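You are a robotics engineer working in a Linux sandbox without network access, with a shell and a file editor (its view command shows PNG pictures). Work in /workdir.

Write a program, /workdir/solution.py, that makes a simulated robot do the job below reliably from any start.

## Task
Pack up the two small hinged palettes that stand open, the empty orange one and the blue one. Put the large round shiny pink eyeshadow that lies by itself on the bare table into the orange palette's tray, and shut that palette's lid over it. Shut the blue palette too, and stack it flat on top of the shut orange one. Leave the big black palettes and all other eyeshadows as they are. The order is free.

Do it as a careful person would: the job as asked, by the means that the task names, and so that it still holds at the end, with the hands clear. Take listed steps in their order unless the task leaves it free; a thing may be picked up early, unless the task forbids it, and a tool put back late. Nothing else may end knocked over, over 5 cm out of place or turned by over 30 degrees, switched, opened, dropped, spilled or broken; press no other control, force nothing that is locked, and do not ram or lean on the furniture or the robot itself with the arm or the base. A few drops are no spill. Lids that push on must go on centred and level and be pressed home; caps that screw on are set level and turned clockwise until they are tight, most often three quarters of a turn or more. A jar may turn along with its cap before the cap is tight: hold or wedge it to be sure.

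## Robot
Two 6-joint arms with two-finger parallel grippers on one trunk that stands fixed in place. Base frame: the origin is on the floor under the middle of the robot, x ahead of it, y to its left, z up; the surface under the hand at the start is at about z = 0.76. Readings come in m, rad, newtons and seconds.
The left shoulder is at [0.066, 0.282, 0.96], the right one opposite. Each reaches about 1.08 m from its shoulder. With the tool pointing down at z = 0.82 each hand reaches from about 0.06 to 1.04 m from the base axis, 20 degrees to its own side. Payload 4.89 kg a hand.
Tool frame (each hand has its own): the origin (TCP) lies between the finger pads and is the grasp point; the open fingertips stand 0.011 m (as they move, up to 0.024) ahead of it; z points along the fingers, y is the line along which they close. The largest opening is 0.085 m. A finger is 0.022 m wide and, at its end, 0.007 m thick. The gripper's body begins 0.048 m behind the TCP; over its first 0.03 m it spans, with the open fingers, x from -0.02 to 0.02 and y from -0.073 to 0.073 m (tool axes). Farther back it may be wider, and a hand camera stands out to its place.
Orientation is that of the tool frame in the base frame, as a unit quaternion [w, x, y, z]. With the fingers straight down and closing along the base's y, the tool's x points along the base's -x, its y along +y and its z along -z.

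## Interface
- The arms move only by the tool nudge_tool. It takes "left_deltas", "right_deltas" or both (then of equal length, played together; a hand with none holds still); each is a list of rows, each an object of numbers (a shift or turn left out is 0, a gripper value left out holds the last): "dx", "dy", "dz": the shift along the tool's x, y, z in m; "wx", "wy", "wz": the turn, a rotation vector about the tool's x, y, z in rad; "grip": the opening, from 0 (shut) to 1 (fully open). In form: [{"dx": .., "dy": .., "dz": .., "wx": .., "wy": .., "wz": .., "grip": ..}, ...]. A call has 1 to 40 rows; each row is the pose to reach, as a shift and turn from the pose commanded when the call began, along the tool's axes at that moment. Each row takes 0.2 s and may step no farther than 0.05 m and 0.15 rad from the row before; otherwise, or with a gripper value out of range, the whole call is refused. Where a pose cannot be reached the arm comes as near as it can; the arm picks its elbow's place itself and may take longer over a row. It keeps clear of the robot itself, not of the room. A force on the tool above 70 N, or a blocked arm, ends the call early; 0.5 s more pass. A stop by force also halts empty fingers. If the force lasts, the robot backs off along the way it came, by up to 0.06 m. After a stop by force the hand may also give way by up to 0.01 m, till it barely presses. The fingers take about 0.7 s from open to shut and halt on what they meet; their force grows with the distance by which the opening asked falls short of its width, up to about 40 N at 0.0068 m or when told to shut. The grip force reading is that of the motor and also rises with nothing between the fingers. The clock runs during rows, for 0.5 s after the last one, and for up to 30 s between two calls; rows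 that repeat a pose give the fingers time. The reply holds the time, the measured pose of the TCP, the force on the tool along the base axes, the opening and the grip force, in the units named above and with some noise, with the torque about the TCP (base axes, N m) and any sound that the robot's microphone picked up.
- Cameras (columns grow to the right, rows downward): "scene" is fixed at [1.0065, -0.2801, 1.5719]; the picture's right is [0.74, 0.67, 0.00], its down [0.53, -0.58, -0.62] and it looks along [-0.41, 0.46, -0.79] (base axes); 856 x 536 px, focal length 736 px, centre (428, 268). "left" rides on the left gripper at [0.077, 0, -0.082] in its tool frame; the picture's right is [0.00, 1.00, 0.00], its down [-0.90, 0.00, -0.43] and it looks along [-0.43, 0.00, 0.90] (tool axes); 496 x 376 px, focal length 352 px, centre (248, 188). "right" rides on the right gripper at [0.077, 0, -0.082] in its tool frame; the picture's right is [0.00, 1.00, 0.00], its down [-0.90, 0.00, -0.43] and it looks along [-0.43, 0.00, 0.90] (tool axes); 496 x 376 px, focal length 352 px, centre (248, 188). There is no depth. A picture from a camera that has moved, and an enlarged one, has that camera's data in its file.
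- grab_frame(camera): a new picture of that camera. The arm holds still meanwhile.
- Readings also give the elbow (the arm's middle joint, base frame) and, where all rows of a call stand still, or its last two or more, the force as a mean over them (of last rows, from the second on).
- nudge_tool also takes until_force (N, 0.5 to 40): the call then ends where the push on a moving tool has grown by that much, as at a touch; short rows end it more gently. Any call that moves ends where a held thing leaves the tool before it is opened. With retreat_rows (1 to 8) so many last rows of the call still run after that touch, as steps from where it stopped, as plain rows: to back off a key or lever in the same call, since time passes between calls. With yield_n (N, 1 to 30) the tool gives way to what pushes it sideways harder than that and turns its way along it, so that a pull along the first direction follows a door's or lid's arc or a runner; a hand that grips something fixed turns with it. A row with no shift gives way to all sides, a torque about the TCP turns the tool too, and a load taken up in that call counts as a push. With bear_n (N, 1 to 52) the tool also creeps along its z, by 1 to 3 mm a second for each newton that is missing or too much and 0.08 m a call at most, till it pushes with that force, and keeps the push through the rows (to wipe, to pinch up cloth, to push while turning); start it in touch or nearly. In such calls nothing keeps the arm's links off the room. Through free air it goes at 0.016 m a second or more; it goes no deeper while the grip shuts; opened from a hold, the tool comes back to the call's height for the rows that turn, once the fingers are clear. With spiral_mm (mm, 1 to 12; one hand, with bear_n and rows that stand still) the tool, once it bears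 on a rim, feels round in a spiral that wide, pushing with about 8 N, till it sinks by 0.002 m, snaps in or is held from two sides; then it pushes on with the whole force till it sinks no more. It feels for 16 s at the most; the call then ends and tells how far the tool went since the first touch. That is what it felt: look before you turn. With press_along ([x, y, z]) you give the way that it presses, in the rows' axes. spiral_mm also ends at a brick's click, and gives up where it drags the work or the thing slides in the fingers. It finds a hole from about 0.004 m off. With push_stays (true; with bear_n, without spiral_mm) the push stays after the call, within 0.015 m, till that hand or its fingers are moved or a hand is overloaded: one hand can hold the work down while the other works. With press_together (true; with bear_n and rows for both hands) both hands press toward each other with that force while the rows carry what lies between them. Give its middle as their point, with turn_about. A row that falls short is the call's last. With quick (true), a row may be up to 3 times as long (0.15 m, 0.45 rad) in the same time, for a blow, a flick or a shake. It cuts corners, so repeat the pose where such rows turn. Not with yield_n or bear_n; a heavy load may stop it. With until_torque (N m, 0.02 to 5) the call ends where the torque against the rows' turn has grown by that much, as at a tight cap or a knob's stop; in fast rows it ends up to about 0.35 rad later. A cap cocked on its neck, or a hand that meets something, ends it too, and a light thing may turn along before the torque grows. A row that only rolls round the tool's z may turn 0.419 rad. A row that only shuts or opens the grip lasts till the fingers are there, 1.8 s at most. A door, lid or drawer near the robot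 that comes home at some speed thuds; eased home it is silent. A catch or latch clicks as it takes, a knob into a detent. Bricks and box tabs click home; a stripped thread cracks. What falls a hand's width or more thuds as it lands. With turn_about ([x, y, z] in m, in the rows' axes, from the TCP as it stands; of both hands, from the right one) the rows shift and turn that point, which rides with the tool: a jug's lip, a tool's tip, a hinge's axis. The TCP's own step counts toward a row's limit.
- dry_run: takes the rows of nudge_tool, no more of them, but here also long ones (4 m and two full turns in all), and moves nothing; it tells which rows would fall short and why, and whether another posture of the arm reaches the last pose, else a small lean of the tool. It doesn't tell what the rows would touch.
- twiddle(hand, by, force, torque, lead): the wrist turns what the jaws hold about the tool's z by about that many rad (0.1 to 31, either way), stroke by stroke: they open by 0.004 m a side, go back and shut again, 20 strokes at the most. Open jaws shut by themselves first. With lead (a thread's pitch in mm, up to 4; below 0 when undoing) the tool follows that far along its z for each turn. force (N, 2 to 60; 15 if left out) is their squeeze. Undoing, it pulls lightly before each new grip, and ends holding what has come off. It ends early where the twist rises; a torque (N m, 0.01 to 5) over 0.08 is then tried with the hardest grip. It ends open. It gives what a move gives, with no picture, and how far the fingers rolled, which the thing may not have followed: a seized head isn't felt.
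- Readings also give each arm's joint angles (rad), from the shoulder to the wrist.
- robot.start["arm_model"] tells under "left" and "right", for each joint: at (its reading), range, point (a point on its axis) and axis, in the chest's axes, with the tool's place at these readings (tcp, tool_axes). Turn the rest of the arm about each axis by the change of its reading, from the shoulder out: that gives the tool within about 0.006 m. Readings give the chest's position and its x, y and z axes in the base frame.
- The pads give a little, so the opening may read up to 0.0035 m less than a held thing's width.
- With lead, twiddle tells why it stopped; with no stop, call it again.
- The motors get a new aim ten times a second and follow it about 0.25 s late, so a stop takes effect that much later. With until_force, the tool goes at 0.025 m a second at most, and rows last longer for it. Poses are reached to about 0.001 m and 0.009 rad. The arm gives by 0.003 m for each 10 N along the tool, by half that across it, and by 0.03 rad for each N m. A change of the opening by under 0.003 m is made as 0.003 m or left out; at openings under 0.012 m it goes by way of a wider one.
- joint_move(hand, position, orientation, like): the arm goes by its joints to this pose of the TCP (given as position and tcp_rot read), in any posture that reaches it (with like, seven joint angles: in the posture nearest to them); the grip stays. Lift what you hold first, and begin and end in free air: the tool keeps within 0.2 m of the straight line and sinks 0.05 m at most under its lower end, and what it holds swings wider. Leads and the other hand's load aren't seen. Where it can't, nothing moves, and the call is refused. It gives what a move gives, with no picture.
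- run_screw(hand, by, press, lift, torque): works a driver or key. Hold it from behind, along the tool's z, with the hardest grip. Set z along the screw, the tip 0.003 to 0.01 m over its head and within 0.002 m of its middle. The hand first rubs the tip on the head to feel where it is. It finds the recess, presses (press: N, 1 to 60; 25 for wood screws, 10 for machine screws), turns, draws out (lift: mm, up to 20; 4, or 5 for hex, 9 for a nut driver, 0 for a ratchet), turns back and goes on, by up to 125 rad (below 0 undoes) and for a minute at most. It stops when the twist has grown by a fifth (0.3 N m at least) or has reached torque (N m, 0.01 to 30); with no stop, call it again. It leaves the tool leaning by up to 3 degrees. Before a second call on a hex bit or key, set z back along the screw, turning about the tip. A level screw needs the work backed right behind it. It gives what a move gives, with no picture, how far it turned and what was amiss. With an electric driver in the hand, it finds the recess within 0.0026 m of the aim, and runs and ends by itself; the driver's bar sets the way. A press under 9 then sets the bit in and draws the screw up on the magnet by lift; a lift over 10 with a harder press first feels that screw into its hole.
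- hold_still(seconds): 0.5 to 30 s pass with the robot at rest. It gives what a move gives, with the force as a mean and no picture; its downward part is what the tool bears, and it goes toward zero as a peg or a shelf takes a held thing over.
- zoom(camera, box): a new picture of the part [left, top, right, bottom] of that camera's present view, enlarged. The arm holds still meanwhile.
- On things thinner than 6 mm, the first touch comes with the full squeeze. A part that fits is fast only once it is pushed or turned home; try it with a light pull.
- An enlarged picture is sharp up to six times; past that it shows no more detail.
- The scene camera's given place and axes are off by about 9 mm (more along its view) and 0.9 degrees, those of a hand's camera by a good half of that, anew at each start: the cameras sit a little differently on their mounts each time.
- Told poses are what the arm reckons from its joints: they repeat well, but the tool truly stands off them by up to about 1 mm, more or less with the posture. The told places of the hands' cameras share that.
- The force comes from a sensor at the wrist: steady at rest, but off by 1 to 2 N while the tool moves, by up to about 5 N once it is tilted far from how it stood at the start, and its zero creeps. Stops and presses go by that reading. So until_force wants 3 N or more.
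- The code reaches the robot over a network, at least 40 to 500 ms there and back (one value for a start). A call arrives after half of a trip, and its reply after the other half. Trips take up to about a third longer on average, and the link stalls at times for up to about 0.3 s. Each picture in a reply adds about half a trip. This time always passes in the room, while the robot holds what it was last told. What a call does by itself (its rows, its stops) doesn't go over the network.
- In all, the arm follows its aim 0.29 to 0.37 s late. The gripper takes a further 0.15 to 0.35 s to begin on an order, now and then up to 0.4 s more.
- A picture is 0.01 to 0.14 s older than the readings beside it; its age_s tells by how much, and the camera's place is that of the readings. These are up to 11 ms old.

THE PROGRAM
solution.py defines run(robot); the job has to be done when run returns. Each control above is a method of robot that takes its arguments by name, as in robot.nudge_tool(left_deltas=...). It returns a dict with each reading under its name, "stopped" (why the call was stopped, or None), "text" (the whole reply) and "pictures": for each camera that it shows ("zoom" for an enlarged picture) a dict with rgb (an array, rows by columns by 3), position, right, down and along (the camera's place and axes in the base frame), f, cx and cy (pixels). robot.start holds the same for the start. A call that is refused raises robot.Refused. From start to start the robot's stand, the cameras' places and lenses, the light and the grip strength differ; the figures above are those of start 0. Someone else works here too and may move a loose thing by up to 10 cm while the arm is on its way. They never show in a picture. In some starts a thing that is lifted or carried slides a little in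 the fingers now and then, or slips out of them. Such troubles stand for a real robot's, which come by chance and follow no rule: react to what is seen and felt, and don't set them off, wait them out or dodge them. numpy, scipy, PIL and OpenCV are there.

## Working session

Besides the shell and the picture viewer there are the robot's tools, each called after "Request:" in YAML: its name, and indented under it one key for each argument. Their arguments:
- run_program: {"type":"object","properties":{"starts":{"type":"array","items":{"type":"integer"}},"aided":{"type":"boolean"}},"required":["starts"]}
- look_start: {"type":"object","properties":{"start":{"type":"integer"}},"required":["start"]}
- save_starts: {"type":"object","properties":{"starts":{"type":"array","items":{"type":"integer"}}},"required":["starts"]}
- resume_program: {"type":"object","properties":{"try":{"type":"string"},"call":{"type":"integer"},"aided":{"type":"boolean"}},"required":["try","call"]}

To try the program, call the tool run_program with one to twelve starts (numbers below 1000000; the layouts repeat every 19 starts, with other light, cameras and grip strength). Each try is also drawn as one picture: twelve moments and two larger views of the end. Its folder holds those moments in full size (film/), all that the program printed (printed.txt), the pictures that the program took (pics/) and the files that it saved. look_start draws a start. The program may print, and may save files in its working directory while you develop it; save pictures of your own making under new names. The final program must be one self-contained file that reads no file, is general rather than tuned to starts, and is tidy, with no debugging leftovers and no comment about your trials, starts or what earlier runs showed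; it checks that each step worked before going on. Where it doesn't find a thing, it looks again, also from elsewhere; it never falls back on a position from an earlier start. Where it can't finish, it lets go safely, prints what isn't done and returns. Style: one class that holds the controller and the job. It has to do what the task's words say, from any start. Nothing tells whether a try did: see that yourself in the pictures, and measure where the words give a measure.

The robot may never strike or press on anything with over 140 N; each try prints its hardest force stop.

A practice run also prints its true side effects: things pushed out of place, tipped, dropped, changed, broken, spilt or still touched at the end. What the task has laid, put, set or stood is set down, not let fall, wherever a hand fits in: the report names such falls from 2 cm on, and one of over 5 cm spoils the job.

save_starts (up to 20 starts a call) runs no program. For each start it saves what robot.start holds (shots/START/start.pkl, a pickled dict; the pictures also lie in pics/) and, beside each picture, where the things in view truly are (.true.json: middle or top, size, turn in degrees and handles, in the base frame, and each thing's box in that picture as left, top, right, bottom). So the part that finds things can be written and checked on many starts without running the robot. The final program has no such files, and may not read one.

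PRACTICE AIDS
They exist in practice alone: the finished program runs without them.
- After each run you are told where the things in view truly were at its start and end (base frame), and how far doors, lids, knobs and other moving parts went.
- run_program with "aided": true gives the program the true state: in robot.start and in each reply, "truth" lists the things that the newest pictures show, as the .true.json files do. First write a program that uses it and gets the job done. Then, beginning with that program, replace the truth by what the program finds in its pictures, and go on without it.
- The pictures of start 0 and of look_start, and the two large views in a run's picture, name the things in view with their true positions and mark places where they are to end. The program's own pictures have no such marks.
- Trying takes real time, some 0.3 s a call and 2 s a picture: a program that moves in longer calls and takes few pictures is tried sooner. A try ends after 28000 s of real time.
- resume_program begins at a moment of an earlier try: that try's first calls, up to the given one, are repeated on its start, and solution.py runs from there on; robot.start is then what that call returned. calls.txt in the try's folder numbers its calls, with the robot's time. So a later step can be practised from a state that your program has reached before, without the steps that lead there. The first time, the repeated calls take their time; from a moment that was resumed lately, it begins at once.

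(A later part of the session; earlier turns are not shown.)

Request:
run_program:
  starts: [777019,121,122,123,124,125,126,127,128,129,130,131]
  aided: false

```text
start 777019: the program ran to its end; ended at 185 s after 81 calls; force stops 0; side effects: none; picture: runs/024_start777019/film.png
truly, at the start (base frame, m): round salmon metallic eyeshadow middle [0.608, -0.17, 0.762], turned -135.0 degrees; nine-pan palette top [0.7, -0.035, 0.764], turned -45.0 degrees; nine-pan palette lid middle [0.745, 0.009, 0.827], turned to 88.0 degrees (shut 0.0, open 180.0); ocean palette lid middle [0.897, 0.162, 0.809], turned to 100.1 degrees (shut 0.0, open 150.0); ocean palette middle [0.863, 0.127, 0.765], turned -135.0 degrees; nine-pan palette middle [0.7, -0.035, 0.765], turned -135.0 degrees; release button of the pan lifter middle [0.682, -0.329, 0.88], slid to -0.0 (shut 0.0, open 0.01); magnetic pan lifter middle [0.682, -0.329, 0.822], turned -135.0 degrees; face cloth middle [0.424, -0.321, 0.763], its own corners [[0.427, -0.173, 0.763], [0.279, -0.313, 0.763], [0.42, -0.462, 0.763], [0.568, -0.323, 0.764]], 100% lying open; lifter stand middle [0.682, -0.329, 0.782], turned -135.0 degrees; nine-pan palette spine middle [0.742, 0.006, 0.766], turned to 46.0 degrees (shut 0.0, open 90.0); shader brush middle [0.582, -0.444, 0.784], turned -45.0 degrees; swatch tile middle [0.64, -0.4, 0.763], turned -135.0 degrees; blending brush middle [0.564, -0.462, 0.784], turned -45.0 degrees; brush rest middle [0.573, -0.453, 0.773], turned -135.0 degrees
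truly, at the end (base frame, m): nine-pan palette top [0.7, -0.035, 0.764], turned -45.0 degrees; nine-pan palette lid middle [0.7, -0.035, 0.773], turned to -0.0 degrees (shut 0.0, open 180.0); ocean palette lid middle [0.7, -0.034, 0.787], turned to -0.0 degrees (shut 0.0, open 150.0); ocean palette middle [0.7, -0.034, 0.779], turned -135.0 degrees; nine-pan palette middle [0.7, -0.035, 0.765], turned -135.0 degrees; nine-pan palette spine middle [0.739, 0.004, 0.768], turned to 90.0 degrees (shut 0.0, open 90.0); round olive shimmer eyeshadow middle [0.85, -0.147, 0.766], turned -135.0 degrees; round olive satin eyeshadow middle [0.87, -0.13, 0.766], turned -135.0 degrees; square fern green matte eyeshadow middle [0.886, -0.108, 0.766], turned -135.0 degrees; round khaki glitter eyeshadow middle [0.868, -0.166, 0.766], turned -135.0 degrees; round jade satin eyeshadow middle [0.912, -0.096, 0.766], turned -135.0 degrees; square moss matte eyeshadow middle [0.892, -0.151, 0.766], turned -126.0 degrees; round mustard satin eyeshadow middle [0.923, -0.072, 0.766], turned -135.0 degrees; round leaf green satin eyeshadow middle [0.906, -0.127, 0.766], turned -135.0 degrees; release button of the pan lifter middle [0.682, -0.329, 0.88], slid to -0.0 (shut 0.0, open 0.01); round olive metallic eyeshadow middle [0.887, -0.184, 0.766], turned -135.0 degrees
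truly, parts that move: nine-pan palette lid turns from 0 (shut) to 180 (open) degrees: 88 at the start, -0 to 88.3 on the way, -0 at the end; ocean palette lid turns from 0 (shut) to 150 (open) degrees: 100.1 at the start, -0 to 100.1 on the way, -0 at the end; release button of the pan lifter slides from 0 (shut) to 10 (open) mm: -0 at the start, -0 to -0 on the way, -0 at the end; nine-pan palette spine turns from 0 (shut) to 90 (open) degrees: 46 at the start, 45.8 to 90 on the way, 90 at the end
Done: both palettes are shut and stacked, with the eyeshadow inside.

start 121: the program ran to its end; ended at 165 s after 87 calls; force stops 0; side effects: none; picture: runs/024_start121/film.png
truly, at the start (base frame, m): round salmon metallic eyeshadow middle [0.573, -0.134, 0.762], turned -135.0 degrees; nine-pan palette top [0.665, 0.0, 0.764], turned -45.0 degrees; nine-pan palette lid middle [0.709, 0.045, 0.827], turned to 88.0 degrees (shut 0.0, open 180.0); ocean palette lid middle [0.862, 0.198, 0.809], turned to 100.1 degrees (shut 0.0, open 150.0); ocean palette middle [0.827, 0.163, 0.765], turned -135.0 degrees; nine-pan palette middle [0.665, 0.0, 0.765], turned -135.0 degrees; release button of the pan lifter middle [0.647, -0.293, 0.88], slid to -0.0 (shut 0.0, open 0.01); magnetic pan lifter middle [0.647, -0.293, 0.822], turned -135.0 degrees; lifter stand middle [0.647, -0.293, 0.782], turned -135.0 degrees; face cloth middle [0.389, -0.286, 0.763], its own corners [[0.392, -0.137, 0.763], [0.244, -0.277, 0.763], [0.385, -0.427, 0.763], [0.532, -0.287, 0.764]], 100% lying open; swatch tile middle [0.605, -0.364, 0.763], turned -135.0 degrees; nine-pan palette spine middle [0.706, 0.042, 0.766], turned to 46.0 degrees (shut 0.0, open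 90.0); shader brush middle [0.547, -0.408, 0.784], turned -45.0 degrees; round olive shimmer eyeshadow middle [0.814, -0.111, 0.766], turned -135.0 degrees; blending brush middle [0.529, -0.426, 0.784], turned -45.0 degrees; brush rest middle [0.537, -0.417, 0.773], turned -135.0 degrees
truly, at the end (base frame, m): nine-pan palette top [0.665, 0.0, 0.764], turned -45.0 degrees; nine-pan palette lid middle [0.665, 0.0, 0.773], turned to -0.0 degrees (shut 0.0, open 180.0); ocean palette lid middle [0.666, 0.002, 0.787], turned to -0.0 degrees (shut 0.0, open 150.0); ocean palette middle [0.666, 0.002, 0.779], turned -135.0 degrees; nine-pan palette middle [0.665, 0.0, 0.765], turned -135.0 degrees; nine-pan palette spine middle [0.704, 0.039, 0.768], turned to 90.0 degrees (shut 0.0, open 90.0); round olive shimmer eyeshadow middle [0.814, -0.111, 0.766], turned -135.0 degrees; round olive satin eyeshadow middle [0.835, -0.094, 0.766], turned -135.0 degrees; square fern green matte eyeshadow middle [0.851, -0.073, 0.766], turned -135.0 degrees; round khaki glitter eyeshadow middle [0.832, -0.13, 0.766], turned -135.0 degrees; round jade satin eyeshadow middle [0.877, -0.061, 0.766], turned -135.0 degrees; round mustard satin eyeshadow middle [0.887, -0.036, 0.766], turned -135.0 degrees; square moss matte eyeshadow middle [0.857, -0.115, 0.766], turned -126.0 degrees; round leaf green satin eyeshadow middle [0.87, -0.091, 0.766], turned -135.0 degrees; release button of the pan lifter middle [0.647, -0.293, 0.88], slid to -0.0 (shut 0.0, open 0.01); round olive metallic eyeshadow middle [0.851, -0.149, 0.766], turned -135.0 degrees
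truly, parts that move: nine-pan palette lid turns from 0 (shut) to 180 (open) degrees: 88 at the start, -0 to 88.3 on the way, -0 at the end; ocean palette lid turns from 0 (shut) to 150 (open) degrees: 100.1 at the start, -0 to 100.1 on the way, -0 at the end; release button of the pan lifter slides from 0 (shut) to 10 (open) mm: -0 at the start, -0 to -0 on the way, -0 at the end; nine-pan palette spine turns from 0 (shut) to 90 (open) degrees: 46 at the start, 45.8 to 90 on the way, 90 at the end; glass of the table mirror turns from 0 (shut) to 60 (open) degrees: -0 at the start, -0 to -0 on the way, -0 at the end
Done: both palettes are shut and stacked, with the eyeshadow inside.

start 122: the program ran to its end; ended at 170 s after 98 calls; force stops 0; side effects: none; picture: runs/024_start122/film.png
truly, at the start (base frame, m): round salmon metallic eyeshadow middle [0.608, -0.17, 0.762], turned -135.0 degrees; nine-pan palette top [0.7, -0.035, 0.764], turned -45.0 degrees; nine-pan palette lid middle [0.745, 0.009, 0.827], turned to 88.0 degrees (shut 0.0, open 180.0); ocean palette lid middle [0.897, 0.162, 0.809], turned to 100.1 degrees (shut 0.0, open 150.0); ocean palette middle [0.863, 0.127, 0.765], turned -135.0 degrees; nine-pan palette middle [0.7, -0.035, 0.765], turned -135.0 degrees; release button of the pan lifter middle [0.682, -0.329, 0.88], slid to -0.0 (shut 0.0, open 0.01); magnetic pan lifter middle [0.682, -0.329, 0.822], turned -135.0 degrees; face cloth middle [0.424, -0.321, 0.763], its own corners [[0.427, -0.173, 0.763], [0.279, -0.313, 0.763], [0.42, -0.462, 0.763], [0.568, -0.323, 0.764]], 100% lying open; lifter stand middle [0.682, -0.329, 0.782], turned -135.0 degrees; swatch tile middle [0.64, -0.4, 0.763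], turned -135.0 degrees; shader brush middle [0.582, -0.444, 0.784], turned -45.0 degrees; blending brush middle [0.564, -0.462, 0.784], turned -45.0 degrees; brush rest middle [0.573, -0.453, 0.773], turned -135.0 degrees; nine-pan palette spine middle [0.742, 0.006, 0.766], turned to 46.0 degrees (shut 0.0, open 90.0)
truly, at the end (base frame, m): nine-pan palette top [0.7, -0.035, 0.764], turned -45.0 degrees; nine-pan palette lid middle [0.7, -0.035, 0.773], turned to -0.0 degrees (shut 0.0, open 180.0); ocean palette lid middle [0.701, -0.033, 0.787], turned to -0.0 degrees (shut 0.0, open 150.0); ocean palette middle [0.701, -0.033, 0.779], turned -135.0 degrees; nine-pan palette middle [0.7, -0.035, 0.765], turned -135.0 degrees; nine-pan palette spine middle [0.739, 0.004, 0.768], turned to 90.0 degrees (shut 0.0, open 90.0); round olive shimmer eyeshadow middle [0.85, -0.147, 0.766], turned -135.0 degrees; round olive satin eyeshadow middle [0.87, -0.13, 0.766], turned -135.0 degrees; square fern green matte eyeshadow middle [0.886, -0.108, 0.766], turned -135.0 degrees; round khaki glitter eyeshadow middle [0.868, -0.166, 0.766], turned -135.0 degrees; round jade satin eyeshadow middle [0.912, -0.096, 0.766], turned -135.0 degrees; round mustard satin eyeshadow middle [0.923, -0.072, 0.766], turned -135.0 degrees; square moss matte eyeshadow middle [0.892, -0.151, 0.766], turned -126.0 degrees; round leaf green satin eyeshadow middle [0.906, -0.127, 0.766], turned -135.0 degrees; release button of the pan lifter middle [0.682, -0.329, 0.88], slid to -0.0 (shut 0.0, open 0.01); round olive metallic eyeshadow middle [0.887, -0.184, 0.766], turned -135.0 degrees
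truly, parts that move: nine-pan palette lid turns from 0 (shut) to 180 (open) degrees: 88 at the start, -0 to 88.9 on the way, -0 at the end; ocean palette lid turns from 0 (shut) to 150 (open) degrees: 100.1 at the start, -0 to 100.1 on the way, -0 at the end; release button of the pan lifter slides from 0 (shut) to 10 (open) mm: -0 at the start, -0 to -0 on the way, -0 at the end; nine-pan palette spine turns from 0 (shut) to 90 (open) degrees: 46 at the start, 45.6 to 90 on the way, 90 at the end
The pink eyeshadow is not where it was; looking again.
Done: both palettes are shut and stacked, with the eyeshadow inside.

start 123: the program ran to its end; ended at 191 s after 115 calls; force stops 0; side effects: none; picture: runs/024_start123/film.png
truly, at the start (base frame, m): round salmon metallic eyeshadow middle [0.573, -0.134, 0.762], turned -135.0 degrees; nine-pan palette top [0.665, 0.0, 0.764], turned -45.0 degrees; nine-pan palette lid middle [0.709, 0.045, 0.827], turned to 88.0 degrees (shut 0.0, open 180.0); ocean palette lid middle [0.862, 0.197, 0.809], turned to 100.1 degrees (shut 0.0, open 150.0); ocean palette middle [0.827, 0.163, 0.765], turned -135.0 degrees; nine-pan palette middle [0.665, 0.0, 0.765], turned -135.0 degrees; release button of the pan lifter middle [0.647, -0.293, 0.88], slid to -0.0 (shut 0.0, open 0.01); magnetic pan lifter middle [0.647, -0.293, 0.822], turned -135.0 degrees; lifter stand middle [0.647, -0.293, 0.782], turned -135.0 degrees; face cloth middle [0.389, -0.286, 0.763], its own corners [[0.392, -0.137, 0.763], [0.244, -0.277, 0.763], [0.384, -0.427, 0.763], [0.532, -0.287, 0.764]], 100% lying open; swatch tile middle [0.605, -0.364, 0.763], turned -135.0 degrees; shader brush middle [0.547, -0.408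, 0.784], turned -45.0 degrees; blending brush middle [0.529, -0.426, 0.784], turned -45.0 degrees; brush rest middle [0.537, -0.417, 0.773], turned -135.0 degrees; nine-pan palette spine middle [0.706, 0.042, 0.766], turned to 46.0 degrees (shut 0.0, open 90.0); round olive shimmer eyeshadow middle [0.814, -0.111, 0.766], turned -135.0 degrees
truly, at the end (base frame, m): nine-pan palette top [0.665, 0.0, 0.764], turned -45.0 degrees; nine-pan palette lid middle [0.665, 0.0, 0.773], turned to -0.0 degrees (shut 0.0, open 180.0); ocean palette lid middle [0.667, 0.001, 0.787], turned to -0.0 degrees (shut 0.0, open 150.0); ocean palette middle [0.667, 0.001, 0.779], turned -135.0 degrees; nine-pan palette middle [0.665, 0.0, 0.765], turned -135.0 degrees; nine-pan palette spine middle [0.704, 0.039, 0.768], turned to 90.0 degrees (shut 0.0, open 90.0); round olive shimmer eyeshadow middle [0.814, -0.111, 0.766], turned -135.0 degrees; round olive satin eyeshadow middle [0.835, -0.094, 0.766], turned -135.0 degrees; square fern green matte eyeshadow middle [0.851, -0.073, 0.766], turned -135.0 degrees; round khaki glitter eyeshadow middle [0.832, -0.13, 0.766], turned -135.0 degrees; round jade satin eyeshadow middle [0.877, -0.061, 0.766], turned -135.0 degrees; square moss matte eyeshadow middle [0.856, -0.115, 0.766], turned -126.0 degrees; round mustard satin eyeshadow middle [0.887, -0.036, 0.766], turned -135.0 degrees; round leaf green satin eyeshadow middle [0.87, -0.092, 0.766], turned -135.0 degrees; round olive metallic eyeshadow middle [0.851, -0.149, 0.766], turned -135.0 degrees; round chartreuse shimmer eyeshadow middle [0.906, -0.018, 0.766], turned -135.0 degrees
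truly, parts that move: nine-pan palette lid turns from 0 (shut) to 180 (open) degrees: 88 at the start, -0 to 88.5 on the way, -0 at the end; ocean palette lid turns from 0 (shut) to 150 (open) degrees: 100.1 at the start, -0 to 100.1 on the way, -0 at the end; release button of the pan lifter slides from 0 (shut) to 10 (open) mm: -0 at the start, -0 to -0 on the way, -0 at the end; nine-pan palette spine turns from 0 (shut) to 90 (open) degrees: 46 at the start, 45.8 to 90 on the way, 90 at the end
The pink eyeshadow did not come all the way; looking again.
The pink eyeshadow is not where it was; looking again.
Done: both palettes are shut and stacked, with the eyeshadow inside.

start 124: the program ran to its end; ended at 189 s after 100 calls; force stops 0; side effects: none; picture: runs/024_start124/film.png
truly, at the start (base frame, m): round salmon metallic eyeshadow middle [0.608, -0.17, 0.762], turned -135.0 degrees; nine-pan palette top [0.7, -0.035, 0.764], turned -45.0 degrees; nine-pan palette lid middle [0.745, 0.009, 0.827], turned to 88.0 degrees (shut 0.0, open 180.0); ocean palette lid middle [0.897, 0.162, 0.809], turned to 100.1 degrees (shut 0.0, open 150.0); ocean palette middle [0.863, 0.127, 0.765], turned -135.0 degrees; nine-pan palette middle [0.7, -0.035, 0.765], turned -135.0 degrees; release button of the pan lifter middle [0.682, -0.329, 0.88], slid to -0.0 (shut 0.0, open 0.01); magnetic pan lifter middle [0.682, -0.329, 0.822], turned -135.0 degrees; face cloth middle [0.424, -0.321, 0.763], its own corners [[0.427, -0.173, 0.763], [0.279, -0.313, 0.763], [0.42, -0.462, 0.763], [0.568, -0.323, 0.764]], 100% lying open; lifter stand middle [0.682, -0.329, 0.782], turned -135.0 degrees; shader brush middle [0.582, -0.444, 0.784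], turned -45.0 degrees; swatch tile middle [0.64, -0.4, 0.763], turned -135.0 degrees; blending brush middle [0.564, -0.462, 0.784], turned -45.0 degrees; brush rest middle [0.573, -0.453, 0.773], turned -135.0 degrees; nine-pan palette spine middle [0.742, 0.006, 0.766], turned to 46.0 degrees (shut 0.0, open 90.0)
truly, at the end (base frame, m): nine-pan palette top [0.7, -0.035, 0.764], turned -45.0 degrees; nine-pan palette lid middle [0.7, -0.035, 0.773], turned to -0.0 degrees (shut 0.0, open 180.0); ocean palette lid middle [0.701, -0.036, 0.787], turned to -0.0 degrees (shut 0.0, open 150.0); ocean palette middle [0.701, -0.036, 0.779], turned -135.0 degrees; nine-pan palette middle [0.7, -0.035, 0.765], turned -135.0 degrees; nine-pan palette spine middle [0.739, 0.004, 0.768], turned to 90.0 degrees (shut 0.0, open 90.0); round olive shimmer eyeshadow middle [0.85, -0.147, 0.766], turned -135.0 degrees; round olive satin eyeshadow middle [0.87, -0.13, 0.766], turned -135.0 degrees; square fern green matte eyeshadow middle [0.886, -0.108, 0.766], turned -135.0 degrees; round khaki glitter eyeshadow middle [0.868, -0.166, 0.766], turned -135.0 degrees; round jade satin eyeshadow middle [0.912, -0.096, 0.766], turned -135.0 degrees; square moss matte eyeshadow middle [0.892, -0.151, 0.766], turned -126.0 degrees; round mustard satin eyeshadow middle [0.923, -0.072, 0.766], turned -135.0 degrees; release button of the pan lifter middle [0.682, -0.329, 0.88], slid to -0.0 (shut 0.0, open 0.01); round leaf green satin eyeshadow middle [0.906, -0.127, 0.766], turned -135.0 degrees; round olive metallic eyeshadow middle [0.887, -0.184, 0.766], turned -135.0 degrees
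truly, parts that move: nine-pan palette lid turns from 0 (shut) to 180 (open) degrees: 88 at the start, -0 to 88.5 on the way, -0 at the end; ocean palette lid turns from 0 (shut) to 150 (open) degrees: 100.1 at the start, -0 to 100.1 on the way, -0 at the end; release button of the pan lifter slides from 0 (shut) to 10 (open) mm: -0 at the start, -0 to -0 on the way, -0 at the end; nine-pan palette spine turns from 0 (shut) to 90 (open) degrees: 46 at the start, 45.8 to 90 on the way, 90 at the end
The blue palette did not come all the way; looking again.
Done: both palettes are shut and stacked, with the eyeshadow inside.

start 125: the program ran to its end; ended at 192 s after 83 calls; force stops 0; side effects: none; picture: runs/024_start125/film.png
truly, at the start (base frame, m): round salmon metallic eyeshadow middle [0.573, -0.134, 0.762], turned -135.0 degrees; nine-pan palette top [0.665, 0.0, 0.764], turned -45.0 degrees; nine-pan palette lid middle [0.709, 0.045, 0.827], turned to 88.0 degrees (shut 0.0, open 180.0); ocean palette lid middle [0.862, 0.197, 0.809], turned to 100.1 degrees (shut 0.0, open 150.0); ocean palette middle [0.827, 0.163, 0.765], turned -135.0 degrees; nine-pan palette middle [0.665, 0.0, 0.765], turned -135.0 degrees; release button of the pan lifter middle [0.647, -0.293, 0.88], slid to -0.0 (shut 0.0, open 0.01); magnetic pan lifter middle [0.647, -0.293, 0.822], turned -135.0 degrees; lifter stand middle [0.647, -0.293, 0.782], turned -135.0 degrees; swatch tile middle [0.605, -0.364, 0.763], turned -135.0 degrees; shader brush middle [0.547, -0.408, 0.784], turned -45.0 degrees; face cloth middle [0.389, -0.286, 0.763], its own corners [[0.392, -0.137, 0.763], [0.244, -0.277, 0.763], [0.384, -0.427, 0.763], [0.532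, -0.287, 0.764]], 100% lying open; blending brush middle [0.529, -0.426, 0.784], turned -45.0 degrees; brush rest middle [0.537, -0.417, 0.773], turned -135.0 degrees; round olive shimmer eyeshadow middle [0.814, -0.111, 0.766], turned -135.0 degrees; round khaki glitter eyeshadow middle [0.832, -0.13, 0.766], turned -135.0 degrees
truly, at the end (base frame, m): nine-pan palette top [0.665, 0.0, 0.764], turned -45.0 degrees; nine-pan palette lid middle [0.665, 0.0, 0.773], turned to -0.0 degrees (shut 0.0, open 180.0); ocean palette lid middle [0.667, 0.001, 0.787], turned to -0.0 degrees (shut 0.0, open 150.0); ocean palette middle [0.667, 0.001, 0.779], turned -135.0 degrees; nine-pan palette middle [0.665, 0.0, 0.765], turned -135.0 degrees; nine-pan palette spine middle [0.704, 0.039, 0.768], turned to 90.0 degrees (shut 0.0, open 90.0); round olive shimmer eyeshadow middle [0.814, -0.111, 0.766], turned -135.0 degrees; round olive satin eyeshadow middle [0.835, -0.094, 0.766], turned -135.0 degrees; square fern green matte eyeshadow middle [0.851, -0.073, 0.766], turned -135.0 degrees; round khaki glitter eyeshadow middle [0.832, -0.13, 0.766], turned -135.0 degrees; round jade satin eyeshadow middle [0.877, -0.061, 0.766], turned -135.0 degrees; round mustard satin eyeshadow middle [0.887, -0.036, 0.766], turned -135.0 degrees; square moss matte eyeshadow middle [0.856, -0.115, 0.766], turned -126.0 degrees; round leaf green satin eyeshadow middle [0.87, -0.092, 0.766], turned -135.0 degrees; release button of the pan lifter middle [0.647, -0.293, 0.88], slid to -0.0 (shut 0.0, open 0.01); round olive metallic eyeshadow middle [0.851, -0.149, 0.766], turned -135.0 degrees
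truly, parts that move: nine-pan palette lid turns from 0 (shut) to 180 (open) degrees: 88 at the start, -0 to 88.5 on the way, -0 at the end; ocean palette lid turns from 0 (shut) to 150 (open) degrees: 100.1 at the start, -0 to 100.1 on the way, -0 at the end; release button of the pan lifter slides from 0 (shut) to 10 (open) mm: -0 at the start, -0 to -0 on the way, -0 at the end; nine-pan palette spine turns from 0 (shut) to 90 (open) degrees: 46 at the start, 45.8 to 90 on the way, 90 at the end
Done: both palettes are shut and stacked, with the eyeshadow inside.

start 126: the program ran to its end; ended at 204 s after 102 calls; force stops 0; side effects: none; picture: runs/024_start126/film.png
truly, at the start (base frame, m): round salmon metallic eyeshadow middle [0.608, -0.17, 0.762], turned -135.0 degrees; nine-pan palette top [0.7, -0.035, 0.764], turned -45.0 degrees; nine-pan palette lid middle [0.745, 0.01, 0.827], turned to 88.0 degrees (shut 0.0, open 180.0); ocean palette lid middle [0.897, 0.162, 0.809], turned to 100.1 degrees (shut 0.0, open 150.0); ocean palette middle [0.863, 0.127, 0.765], turned -135.0 degrees; nine-pan palette middle [0.7, -0.035, 0.765], turned -135.0 degrees; release button of the pan lifter middle [0.682, -0.329, 0.88], slid to -0.0 (shut 0.0, open 0.01); magnetic pan lifter middle [0.682, -0.329, 0.822], turned -135.0 degrees; lifter stand middle [0.682, -0.329, 0.782], turned -135.0 degrees; swatch tile middle [0.64, -0.399, 0.763], turned -135.0 degrees; button of the alcohol mister middle [0.806, -0.502, 0.883], slid to -0.0 (shut 0.0, open 0.006); shader brush middle [0.582, -0.443, 0.784], turned -45.0 degrees; round olive shimmer eyeshadow middle [0.85, -0.146, 0.766], turned -135.0 degrees; blending brush middle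 [0.564, -0.462, 0.784], turned -45.0 degrees; brush rest middle [0.573, -0.452, 0.773], turned -135.0 degrees; round khaki glitter eyeshadow middle [0.868, -0.165, 0.766], turned -135.0 degrees
truly, at the end (base frame, m): nine-pan palette top [0.7, -0.035, 0.764], turned -45.0 degrees; nine-pan palette lid middle [0.7, -0.035, 0.773], turned to -0.0 degrees (shut 0.0, open 180.0); ocean palette lid middle [0.701, -0.033, 0.787], turned to -0.0 degrees (shut 0.0, open 150.0); ocean palette middle [0.701, -0.033, 0.779], turned -135.0 degrees; nine-pan palette middle [0.7, -0.035, 0.765], turned -135.0 degrees; nine-pan palette spine middle [0.739, 0.004, 0.768], turned to 90.0 degrees (shut 0.0, open 90.0); round olive shimmer eyeshadow middle [0.85, -0.146, 0.766], turned -135.0 degrees; round olive satin eyeshadow middle [0.87, -0.13, 0.766], turned -135.0 degrees; square fern green matte eyeshadow middle [0.886, -0.108, 0.766], turned -135.0 degrees; round khaki glitter eyeshadow middle [0.868, -0.165, 0.766], turned -135.0 degrees; round jade satin eyeshadow middle [0.912, -0.096, 0.766], turned -135.0 degrees; round mustard satin eyeshadow middle [0.923, -0.072, 0.766], turned -135.0 degrees; square moss matte eyeshadow middle [0.892, -0.151, 0.766], turned -126.0 degrees; round leaf green satin eyeshadow middle [0.906, -0.127, 0.766], turned -135.0 degrees; release button of the pan lifter middle [0.682, -0.329, 0.88], slid to -0.0 (shut 0.0, open 0.01); round olive metallic eyeshadow middle [0.887, -0.184, 0.766], turned -135.0 degrees
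truly, parts that move: nine-pan palette lid turns from 0 (shut) to 180 (open) degrees: 88 at the start, -0 to 88.5 on the way, -0 at the end; ocean palette lid turns from 0 (shut) to 150 (open) degrees: 100.1 at the start, -0 to 100.1 on the way, -0 at the end; release button of the pan lifter slides from 0 (shut) to 10 (open) mm: -0 at the start, -0 to -0 on the way, -0 at the end; button of the alcohol mister slides from 0 (shut) to 6 (open) mm: -0 at the start, -0 to -0 on the way, -0 at the end; nine-pan palette spine turns from 0 (shut) to 90 (open) degrees: 46 at the start, 45.8 to 90 on the way, 90 at the end; glass of the table mirror turns from 0 (shut) to 60 (open) degrees: -0 at the start, -0 to -0 on the way, -0 at the end
The pink eyeshadow is not where it was; looking again.
Done: both palettes are shut and stacked, with the eyeshadow inside.

start 127: the program ran to its end; ended at 152 s after 81 calls; force stops 0; side effects: none; picture: runs/024_start127/film.png
truly, at the start (base frame, m): round salmon metallic eyeshadow middle [0.608, -0.17, 0.762], turned -135.0 degrees; nine-pan palette top [0.7, -0.035, 0.764], turned -45.0 degrees; nine-pan palette lid middle [0.745, 0.009, 0.827], turned to 88.0 degrees (shut 0.0, open 180.0); ocean palette lid middle [0.897, 0.162, 0.809], turned to 100.1 degrees (shut 0.0, open 150.0); ocean palette middle [0.863, 0.127, 0.765], turned -135.0 degrees; nine-pan palette middle [0.7, -0.035, 0.765], turned -135.0 degrees; release button of the pan lifter middle [0.682, -0.329, 0.88], slid to -0.0 (shut 0.0, open 0.01); magnetic pan lifter middle [0.682, -0.329, 0.822], turned -135.0 degrees; face cloth middle [0.424, -0.321, 0.763], its own corners [[0.427, -0.173, 0.763], [0.279, -0.313,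 0.763], [0.42, -0.462, 0.763], [0.568, -0.323, 0.764]], 100% lying open; lifter stand middle [0.682, -0.329, 0.782], turned -135.0 degrees; shader brush middle [0.582, -0.444, 0.784], turned -45.0 degrees; swatch tile middle [0.64, -0.4, 0.763], turned -135.0 degrees; blending brush middle [0.564, -0.462, 0.784], turned -45.0 degrees; brush rest middle [0.573, -0.453, 0.773], turned -135.0 degrees
truly, at the end (base frame, m): nine-pan palette top [0.7, -0.036, 0.764], turned -45.0 degrees; nine-pan palette lid middle [0.7, -0.036, 0.773], turned to -0.0 degrees (shut 0.0, open 180.0); ocean palette lid middle [0.701, -0.034, 0.787], turned to -0.0 degrees (shut 0.0, open 150.0); ocean palette middle [0.701, -0.034, 0.779], turned -135.0 degrees; nine-pan palette middle [0.7, -0.036, 0.765], turned -135.0 degrees; nine-pan palette spine middle [0.739, 0.004, 0.768], turned to 90.0 degrees (shut 0.0, open 90.0); round olive shimmer eyeshadow middle [0.85, -0.147, 0.766], turned -135.0 degrees; round olive satin eyeshadow middle [0.87, -0.13, 0.766], turned -135.0 degrees; square fern green matte eyeshadow middle [0.886, -0.108, 0.766], turned -135.0 degrees; round khaki glitter eyeshadow middle [0.868, -0.166, 0.766], turned -135.0 degrees; round jade satin eyeshadow middle [0.912, -0.096, 0.766], turned -135.0 degrees; square moss matte eyeshadow middle [0.892, -0.151, 0.766], turned -126.0 degrees; round leaf green satin eyeshadow middle [0.906, -0.127, 0.766], turned -135.0 degrees; release button of the pan lifter middle [0.682, -0.329, 0.88], slid to -0.0 (shut 0.0, open 0.01); round olive metallic eyeshadow middle [0.887, -0.184, 0.766], turned -135.0 degrees; round jade satin eyeshadow middle [0.931, -0.115, 0.766], turned -135.0 degrees
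truly, parts that move: nine-pan palette lid turns from 0 (shut) to 180 (open) degrees: 88 at the start, -0 to 88.5 on the way, -0 at the end; ocean palette lid turns from 0 (shut) to 150 (open) degrees: 100.1 at the start, -0 to 100.1 on the way, -0 at the end; release button of the pan lifter slides from 0 (shut) to 10 (open) mm: -0 at the start, -0 to -0 on the way, -0 at the end; nine-pan palette spine turns from 0 (shut) to 90 (open) degrees: 46 at the start, 45.7 to 90 on the way, 90 at the end
Done: both palettes are shut and stacked, with the eyeshadow inside.

start 128: the program ran to its end; ended at 158 s after 81 calls; force stops 0; side effects: none; picture: runs/024_start128/film.png
truly, at the start (base frame, m): round salmon metallic eyeshadow middle [0.608, -0.17, 0.762], turned -135.0 degrees; nine-pan palette top [0.7, -0.035, 0.764], turned -45.0 degrees; nine-pan palette lid middle [0.745, 0.01, 0.827], turned to 88.0 degrees (shut 0.0, open 180.0); ocean palette lid middle [0.897, 0.162, 0.809], turned to 100.1 degrees (shut 0.0, open 150.0); ocean palette middle [0.863, 0.127, 0.765], turned -135.0 degrees; nine-pan palette middle [0.7, -0.035, 0.765], turned -135.0 degrees; release button of the pan lifter middle [0.682, -0.329, 0.88], slid to -0.0 (shut 0.0, open 0.01); magnetic pan lifter middle [0.682, -0.329, 0.822], turned -135.0 degrees; lifter stand middle [0.682, -0.329, 0.782], turned -135.0 degrees; swatch tile middle [0.64, -0.399, 0.763], turned -135.0 degrees; nine-pan palette spine middle [0.742, 0.006, 0.766], turned to 46.0 degrees (shut 0.0, open 90.0); round olive shimmer eyeshadow middle [0.85, -0.146, 0.766], turned -135.0 degrees; shader brush middle [0.582, -0.443, 0.784], turned -45.0 degrees; face cloth middle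 [0.425, -0.321, 0.763], its own corners [[0.428, -0.173, 0.763], [0.279, -0.313, 0.763], [0.42, -0.462, 0.763], [0.568, -0.322, 0.764]], 100% lying open; round khaki glitter eyeshadow middle [0.868, -0.165, 0.766], turned -135.0 degrees; round olive satin eyeshadow middle [0.87, -0.13, 0.766], turned -135.0 degrees
truly, at the end (base frame, m): nine-pan palette top [0.7, -0.035, 0.764], turned -45.0 degrees; nine-pan palette lid middle [0.7, -0.035, 0.773], turned to -0.0 degrees (shut 0.0, open 180.0); ocean palette lid middle [0.702, -0.034, 0.787], turned to -0.0 degrees (shut 0.0, open 150.0); ocean palette middle [0.702, -0.034, 0.779], turned -135.0 degrees; nine-pan palette middle [0.7, -0.035, 0.765], turned -135.0 degrees; nine-pan palette spine middle [0.74, 0.004, 0.768], turned to 90.0 degrees (shut 0.0, open 90.0); round olive shimmer eyeshadow middle [0.85, -0.146, 0.766], turned -135.0 degrees; round olive satin eyeshadow middle [0.87, -0.13, 0.766], turned -135.0 degrees; square fern green matte eyeshadow middle [0.886, -0.108, 0.766], turned -135.0 degrees; round khaki glitter eyeshadow middle [0.868, -0.165, 0.766], turned -135.0 degrees; round jade satin eyeshadow middle [0.912, -0.096, 0.766], turned -135.0 degrees; round mustard satin eyeshadow middle [0.923, -0.072, 0.766], turned -135.0 degrees; square moss matte eyeshadow middle [0.892, -0.151, 0.766], turned -126.0 degrees; round leaf green satin eyeshadow middle [0.906, -0.127, 0.766], turned -135.0 degrees; round olive metallic eyeshadow middle [0.887, -0.184, 0.766], turned -135.0 degrees; round jade satin eyeshadow middle [0.931, -0.115, 0.766], turned -135.0 degrees
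truly, parts that move: nine-pan palette lid turns from 0 (shut) to 180 (open) degrees: 88 at the start, -0 to 88.4 on the way, -0 at the end; ocean palette lid turns from 0 (shut) to 150 (open) degrees: 100.1 at the start, -0 to 100.1 on the way, -0 at the end; release button of the pan lifter slides from 0 (shut) to 10 (open) mm: -0 at the start, -0 to -0 on the way, -0 at the end; nine-pan palette spine turns from 0 (shut) to 90 (open) degrees: 46 at the start, 45.8 to 90 on the way, 90 at the end
Done: both palettes are shut and stacked, with the eyeshadow inside.

start 129: the program ran to its end; ended at 224 s after 107 calls; force stops 0; side effects: none; picture: runs/024_start129/film.png
truly, at the start (base frame, m): round salmon metallic eyeshadow middle [0.608, -0.17, 0.762], turned -135.0 degrees; nine-pan palette top [0.7, -0.035, 0.764], turned -45.0 degrees; nine-pan palette lid middle [0.745, 0.01, 0.827], turned to 88.0 degrees (shut 0.0, open 180.0); ocean palette lid middle [0.897, 0.162, 0.809], turned to 100.1 degrees (shut 0.0, open 150.0); ocean palette middle [0.863, 0.127, 0.765], turned -135.0 degrees; nine-pan palette middle [0.7, -0.035, 0.765], turned -135.0 degrees; release button of the pan lifter middle [0.682, -0.329, 0.88], slid to -0.0 (shut 0.0, open 0.01); magnetic pan lifter middle [0.682, -0.329, 0.822], turned -135.0 degrees; lifter stand middle [0.682, -0.329, 0.782], turned -135.0 degrees; swatch tile middle [0.64, -0.399, 0.763], turned -135.0 degrees; round olive shimmer eyeshadow middle [0.85, -0.146, 0.766], turned -135.0 degrees; nine-pan palette spine middle [0.742, 0.006, 0.766], turned to 46.0 degrees (shut 0.0, open 90.0); round khaki glitter eyeshadow middle [0.868, -0.165, 0.766], turned -135.0 degrees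; shader brush middle [0.582, -0.443, 0.784], turned -45.0 degrees; round olive satin eyeshadow middle [0.87, -0.13, 0.766], turned -135.0 degrees; face cloth middle [0.425, -0.321, 0.763], its own corners [[0.428, -0.173, 0.763], [0.279, -0.313, 0.763], [0.42, -0.462, 0.763], [0.568, -0.322, 0.764]], 100% lying open
truly, at the end (base frame, m): nine-pan palette top [0.7, -0.035, 0.764], turned -45.0 degrees; nine-pan palette lid middle [0.7, -0.035, 0.773], turned to -0.0 degrees (shut 0.0, open 180.0); ocean palette lid middle [0.701, -0.034, 0.787], turned to -0.0 degrees (shut 0.0, open 150.0); ocean palette middle [0.701, -0.034, 0.779], turned -135.0 degrees; nine-pan palette middle [0.7, -0.035, 0.765], turned -135.0 degrees; nine-pan palette spine middle [0.739, 0.004, 0.768], turned to 90.0 degrees (shut 0.0, open 90.0); round olive shimmer eyeshadow middle [0.85, -0.146, 0.766], turned -135.0 degrees; round olive satin eyeshadow middle [0.87, -0.13, 0.766], turned -135.0 degrees; square fern green matte eyeshadow middle [0.886, -0.108, 0.766], turned -135.0 degrees; round khaki glitter eyeshadow middle [0.868, -0.165, 0.766], turned -135.0 degrees; round jade satin eyeshadow middle [0.912, -0.096, 0.766], turned -135.0 degrees; square moss matte eyeshadow middle [0.892, -0.151, 0.766], turned -126.0 degrees; round mustard satin eyeshadow middle [0.923, -0.072, 0.766], turned -135.0 degrees; round leaf green satin eyeshadow middle [0.906, -0.127, 0.766], turned -135.0 degrees; release button of the pan lifter middle [0.682, -0.329, 0.88], slid to -0.0 (shut 0.0, open 0.01); round olive metallic eyeshadow middle [0.887, -0.184, 0.766], turned -135.0 degrees
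truly, parts that move: nine-pan palette lid turns from 0 (shut) to 180 (open) degrees: 88 at the start, -0 to 88.4 on the way, -0 at the end; ocean palette lid turns from 0 (shut) to 150 (open) degrees: 100.1 at the start, -0 to 100.1 on the way, -0 at the end; release button of the pan lifter slides from 0 (shut) to 10 (open) mm: -0 at the start, -0 to -0 on the way, -0 at the end; nine-pan palette spine turns from 0 (shut) to 90 (open) degrees: 46 at the start, 45.8 to 90 on the way, 90 at the end; glass of the table mirror turns from 0 (shut) to 60 (open) degrees: -0 at the start, -0 to -0 on the way, -0 at the end
The blue palette lies too far out to grip; drawing it nearer.
Done: both palettes are shut and stacked, with the eyeshadow inside.

start 130: the program ran to its end; ended at 175 s after 83 calls; force stops 0; side effects: none; picture: runs/024_start130/film.png
truly, at the start (base frame, m): round salmon metallic eyeshadow middle [0.608, -0.17, 0.762], turned -135.0 degrees; nine-pan palette top [0.7, -0.035, 0.764], turned -45.0 degrees; nine-pan palette lid middle [0.745, 0.009, 0.827], turned to 88.0 degrees (shut 0.0, open 180.0); ocean palette lid middle [0.897, 0.162, 0.809], turned to 100.1 degrees (shut 0.0, open 150.0); ocean palette middle [0.863, 0.127, 0.765], turned -135.0 degrees; nine-pan palette middle [0.7, -0.035, 0.765], turned -135.0 degrees; release button of the pan lifter middle [0.682, -0.329, 0.88], slid to -0.0 (shut 0.0, open 0.01); magnetic pan lifter middle [0.682, -0.329, 0.822], turned -135.0 degrees; lifter stand middle [0.682, -0.329, 0.782], turned -135.0 degrees; swatch tile middle [0.64, -0.4, 0.763], turned -135.0 degrees; face cloth middle [0.424, -0.321, 0.763], its own corners [[0.427, -0.173, 0.763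], [0.279, -0.313, 0.763], [0.42, -0.462, 0.763], [0.568, -0.323, 0.764]], 100% lying open; shader brush middle [0.582, -0.444, 0.784], turned -45.0 degrees; nine-pan palette spine middle [0.742, 0.006, 0.766], turned to 46.0 degrees (shut 0.0, open 90.0); round olive shimmer eyeshadow middle [0.85, -0.147, 0.766], turned -135.0 degrees; brush rest middle [0.573, -0.453, 0.773], turned -135.0 degrees; blending brush middle [0.564, -0.462, 0.784], turned -45.0 degrees
truly, at the end (base frame, m): nine-pan palette top [0.7, -0.035, 0.764], turned -45.0 degrees; nine-pan palette lid middle [0.7, -0.035, 0.773], turned to -0.0 degrees (shut 0.0, open 180.0); ocean palette lid middle [0.7, -0.034, 0.787], turned to -0.0 degrees (shut 0.0, open 150.0); ocean palette middle [0.7, -0.034, 0.779], turned -135.0 degrees; nine-pan palette middle [0.7, -0.035, 0.765], turned -135.0 degrees; nine-pan palette spine middle [0.739, 0.004, 0.768], turned to 90.0 degrees (shut 0.0, open 90.0); round olive shimmer eyeshadow middle [0.85, -0.147, 0.766], turned -135.0 degrees; round olive satin eyeshadow middle [0.87, -0.13, 0.766], turned -135.0 degrees; square fern green matte eyeshadow middle [0.886, -0.108, 0.766], turned -135.0 degrees; round khaki glitter eyeshadow middle [0.868, -0.166, 0.766], turned -135.0 degrees; round jade satin eyeshadow middle [0.912, -0.096, 0.766], turned -135.0 degrees; square moss matte eyeshadow middle [0.892, -0.151, 0.766], turned -126.0 degrees; round mustard satin eyeshadow middle [0.923, -0.072, 0.766], turned -135.0 degrees; round leaf green satin eyeshadow middle [0.906, -0.127, 0.766], turned -135.0 degrees; release button of the pan lifter middle [0.682, -0.329, 0.88], slid to -0.0 (shut 0.0, open 0.01); round olive metallic eyeshadow middle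 [0.887, -0.184, 0.766], turned -135.0 degrees
truly, parts that move: nine-pan palette lid turns from 0 (shut) to 180 (open) degrees: 88 at the start, -0 to 88.5 on the way, -0 at the end; ocean palette lid turns from 0 (shut) to 150 (open) degrees: 100.1 at the start, -0 to 100.1 on the way, -0 at the end; release button of the pan lifter slides from 0 (shut) to 10 (open) mm: -0 at the start, -0 to -0 on the way, -0 at the end; nine-pan palette spine turns from 0 (shut) to 90 (open) degrees: 46 at the start, 45.8 to 90 on the way, 90 at the end; glass of the table mirror turns from 0 (shut) to 60 (open) degrees: -0 at the start, -0 to -0 on the way, -0 at the end
Done: both palettes are shut and stacked, with the eyeshadow inside.

start 131: the program ran to its end; ended at 173 s after 96 calls; force stops 0; side effects: none; picture: runs/024_start131/film.png
truly, at the start (base frame, m): round salmon metallic eyeshadow middle [0.608, -0.17, 0.762], turned -135.0 degrees; nine-pan palette top [0.7, -0.035, 0.764], turned -45.0 degrees; nine-pan palette lid middle [0.745, 0.009, 0.827], turned to 88.0 degrees (shut 0.0, open 180.0); ocean palette lid middle [0.897, 0.162, 0.809], turned to 100.1 degrees (shut 0.0, open 150.0); ocean palette middle [0.863, 0.127, 0.765], turned -135.0 degrees; nine-pan palette middle [0.7, -0.035, 0.765], turned -135.0 degrees; release button of the pan lifter middle [0.682, -0.329, 0.88], slid to -0.0 (shut 0.0, open 0.01); magnetic pan lifter middle [0.682, -0.329, 0.822], turned -135.0 degrees; lifter stand middle [0.682, -0.329, 0.782], turned -135.0 degrees; shader brush middle [0.582, -0.444, 0.784], turned -45.0 degrees; face cloth middle [0.424, -0.321, 0.763], its own corners [[0.427, -0.173, 0.763], [0.279, -0.313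, 0.763], [0.42, -0.462, 0.763], [0.568, -0.323, 0.764]], 100% lying open; swatch tile middle [0.64, -0.4, 0.763], turned -135.0 degrees; blending brush middle [0.564, -0.462, 0.784], turned -45.0 degrees; brush rest middle [0.573, -0.453, 0.773], turned -135.0 degrees; button of the alcohol mister middle [0.806, -0.502, 0.883], slid to -0.0 (shut 0.0, open 0.006); alcohol mister middle [0.806, -0.502, 0.817], turned -135.0 degrees
truly, at the end (base frame, m): nine-pan palette top [0.701, -0.035, 0.764], turned -45.0 degrees; nine-pan palette lid middle [0.701, -0.035, 0.773], turned to -0.0 degrees (shut 0.0, open 180.0); ocean palette lid middle [0.701, -0.033, 0.787], turned to -0.0 degrees (shut 0.0, open 150.0); ocean palette middle [0.701, -0.033, 0.779], turned -135.0 degrees; nine-pan palette middle [0.701, -0.035, 0.765], turned -135.0 degrees; nine-pan palette spine middle [0.74, 0.004, 0.768], turned to 90.0 degrees (shut 0.0, open 90.0); round olive shimmer eyeshadow middle [0.85, -0.147, 0.766], turned -135.0 degrees; round olive satin eyeshadow middle [0.87, -0.13, 0.766], turned -135.0 degrees; square fern green matte eyeshadow middle [0.886, -0.108, 0.766], turned -135.0 degrees; round khaki glitter eyeshadow middle [0.868, -0.166, 0.766], turned -135.0 degrees; round jade satin eyeshadow middle [0.912, -0.096, 0.766], turned -135.0 degrees; square moss matte eyeshadow middle [0.892, -0.151, 0.766], turned -126.0 degrees; round mustard satin eyeshadow middle [0.923, -0.072, 0.766], turned -135.0 degrees; round leaf green satin eyeshadow middle [0.906, -0.127, 0.766], turned -135.0 degrees; release button of the pan lifter middle [0.682, -0.329, 0.88], slid to -0.0 (shut 0.0, open 0.01); round olive metallic eyeshadow middle [0.887, -0.184, 0.766], turned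 -135.0 degrees
truly, parts that move: nine-pan palette lid turns from 0 (shut) to 180 (open) degrees: 88 at the start, -0 to 88.5 on the way, -0 at the end; ocean palette lid turns from 0 (shut) to 150 (open) degrees: 100.1 at the start, -0 to 100.1 on the way, -0 at the end; release button of the pan lifter slides from 0 (shut) to 10 (open) mm: -0 at the start, -0 to -0 on the way, -0 at the end; button of the alcohol mister slides from 0 (shut) to 6 (open) mm: -0 at the start, -0 to -0 on the way, -0 at the end; nine-pan palette spine turns from 0 (shut) to 90 (open) degrees: 46 at the start, 45.8 to 90 on the way, 90 at the end
The pink eyeshadow is not where it was; looking again.
Done: both palettes are shut and stacked, with the eyeshadow inside.
```

```bash
cd /workdir; python3 tmp/lastopen.py tmp/lo.png runs/024_start*; python3 tmp/lastopen.py tmp/lo22.png runs/022_start*; for s in 121 125 130; do echo == $s; diff <(awk '{$1="";print}' runs/024_start127/calls.txt | cut -c1-200 | sed -E 's/[0-9.]+ s//' | awk '{print $1,$2}') <(awk '{$1="";print}' runs/024_start$s/calls.txt| cut -c1-200 | sed -E 's/[0-9.]+ s//' | awk '{print $1,$2}') | head -20; done; head -12 runs/024_start121/calls.txt | cut -c1-200; ls runs/024_start121/pics | head -40
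```

```text
== 121
14a15,16
> nudge_tool 
> grab_frame 
20a23,26
> nudge_tool 
> grab_frame 
> nudge_tool 
> grab_frame 
== 125
14a15,16
> nudge_tool 
> grab_frame 
== 130
18a19,20
> grab_frame 
> nudge_tool 
1 3.2 s nudge_tool
2 3.3 s grab_frame
3 8.2 s nudge_tool
4 8.3 s grab_frame
5 12.5 s nudge_tool
6 12.7 s grab_frame
7 16.6 s nudge_tool
8 16.7 s grab_frame
9 21.3 s nudge_tool
10 21.4 s grab_frame
11 25.8 s nudge_tool
12 26.1 s grab_frame
000_left.json
000_left.png
000_right.json
000_right.png
000_scene.json
000_scene.png
002_scene.json
002_scene.png
004_left.json
004_left.png
007_left.json
007_left.png
010_left.json
010_left.png
012_left.json
012_left.png
015_left.json
015_left.png
017_left.json
017_left.png
020_left.json
020_left.png
021_scene.json
021_scene.png
023_left.json
023_left.png
029_left.json
029_left.png
032_left.json
032_left.png
034_left.json
034_left.png
036_left.json
036_left.png
050_left.json
050_left.png
052_left.json
052_left.png
066_left.json
066_left.png
```

View /workdir/tmp/lo.png

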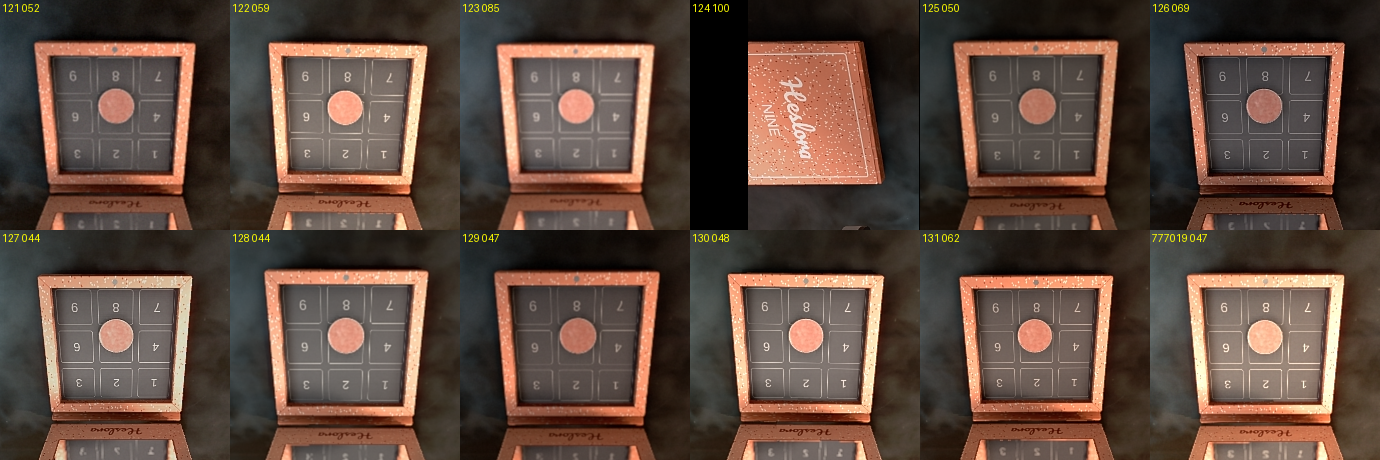

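```bash
cd /workdir; cat tmp/lastopen.py; ls runs/024_start124/pics | grep png | tr '\n' ' '; cat > tmp/mont.py <<'E'
import sys,cv2,numpy as np
out=sys.argv[1]; fs=sys.argv[2:]
ims=[]
for f in fs:
    im=cv2.imread(f); im=cv2.resize(im,(372,282)); cv2.putText(im,f.split('start')[-1].replace('/pics/',' '),(3,14),0,0.45,(0,255,255),1); ims.append(im)
while len(ims)%4: ims.append(np.zeros_like(ims[0]))
cv2.imwrite(out,np.vstack([np.hstack(ims[i:i+4]) for i in range(0,len(ims),4)]))
E
python3 tmp/mont.py tmp/m.png $(ls runs/024_start124/pics/*_left.png | tail -20)
```

```text
"""montage of the last hand picture of the open orange tray before the lid is pushed, per run"""
import sys, glob, json, os
import numpy as np, cv2
from PIL import Image, ImageDraw
sys.path.insert(0,'/workdir')
import main as M
from types import SimpleNamespace
out=sys.argv[1]; runs=sys.argv[2:]
P=M.PalettePacker.__new__(M.PalettePacker); P.known={}
tiles=[]
for r in runs:
    best=None
    for f in sorted(glob.glob(r+'/pics/*_left.png')):
        d=json.load(open(f[:-4]+'.json'))
        if not (0.95<d['position'][2]<1.05): continue
        rgb=np.array(Image.open(f).convert('RGB'))
        w=rgb.astype(np.float32)@M.PINK
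        c=w[120:230,190:310]
        ring=(w[60:300,120:380]>45).mean()
        if ring>0.02:
            v=P.view_of(dict(d,rgb=rgb))
            ray=v.axes[:,2]; p=v.eye+ray*(0.77-v.eye[2])/ray[2]
            s=P.detect(v,[M.ORANGE_OPEN],np.array([p[0],p[1],0,0,0,0.]))
            if s: best=(f,rgb,M.project(v,M.to_base(s.pose,np.zeros(3))))
    f,rgb,c=best
    im=Image.fromarray(rgb).crop((int(c[0]-115),int(c[1]-115),int(c[0]+115),int(c[1]+115)))
    ImageDraw.Draw(im).text((2,2),r.split('start')[-1]+' '+os.path.basename(f)[:3],fill=(255,255,0))
    tiles.append(im)
cols=min(6,len(tiles)); W=Image.new('RGB',(230*cols,230*((len(tiles)+cols-1)//cols)))
for j,i in enumerate(tiles): W.paste(i,(230*(j%cols),230*(j//cols)))
W.save(out)
000_left.png 000_right.png 000_scene.png 002_scene.png 004_left.png 007_left.png 009_left.png 012_left.png 014_left.png 017_left.png 018_scene.png 020_left.png 026_left.png 029_left.png 043_left.png 044_left.png 059_left.png 060_scene.png 062_left.png 077_left.png 080_left.png 082_left.png 087_left.png 098_left.png 100_left.png 103_left.png 107_left.png 109_left.png 121_left.png 122_left.png 
```

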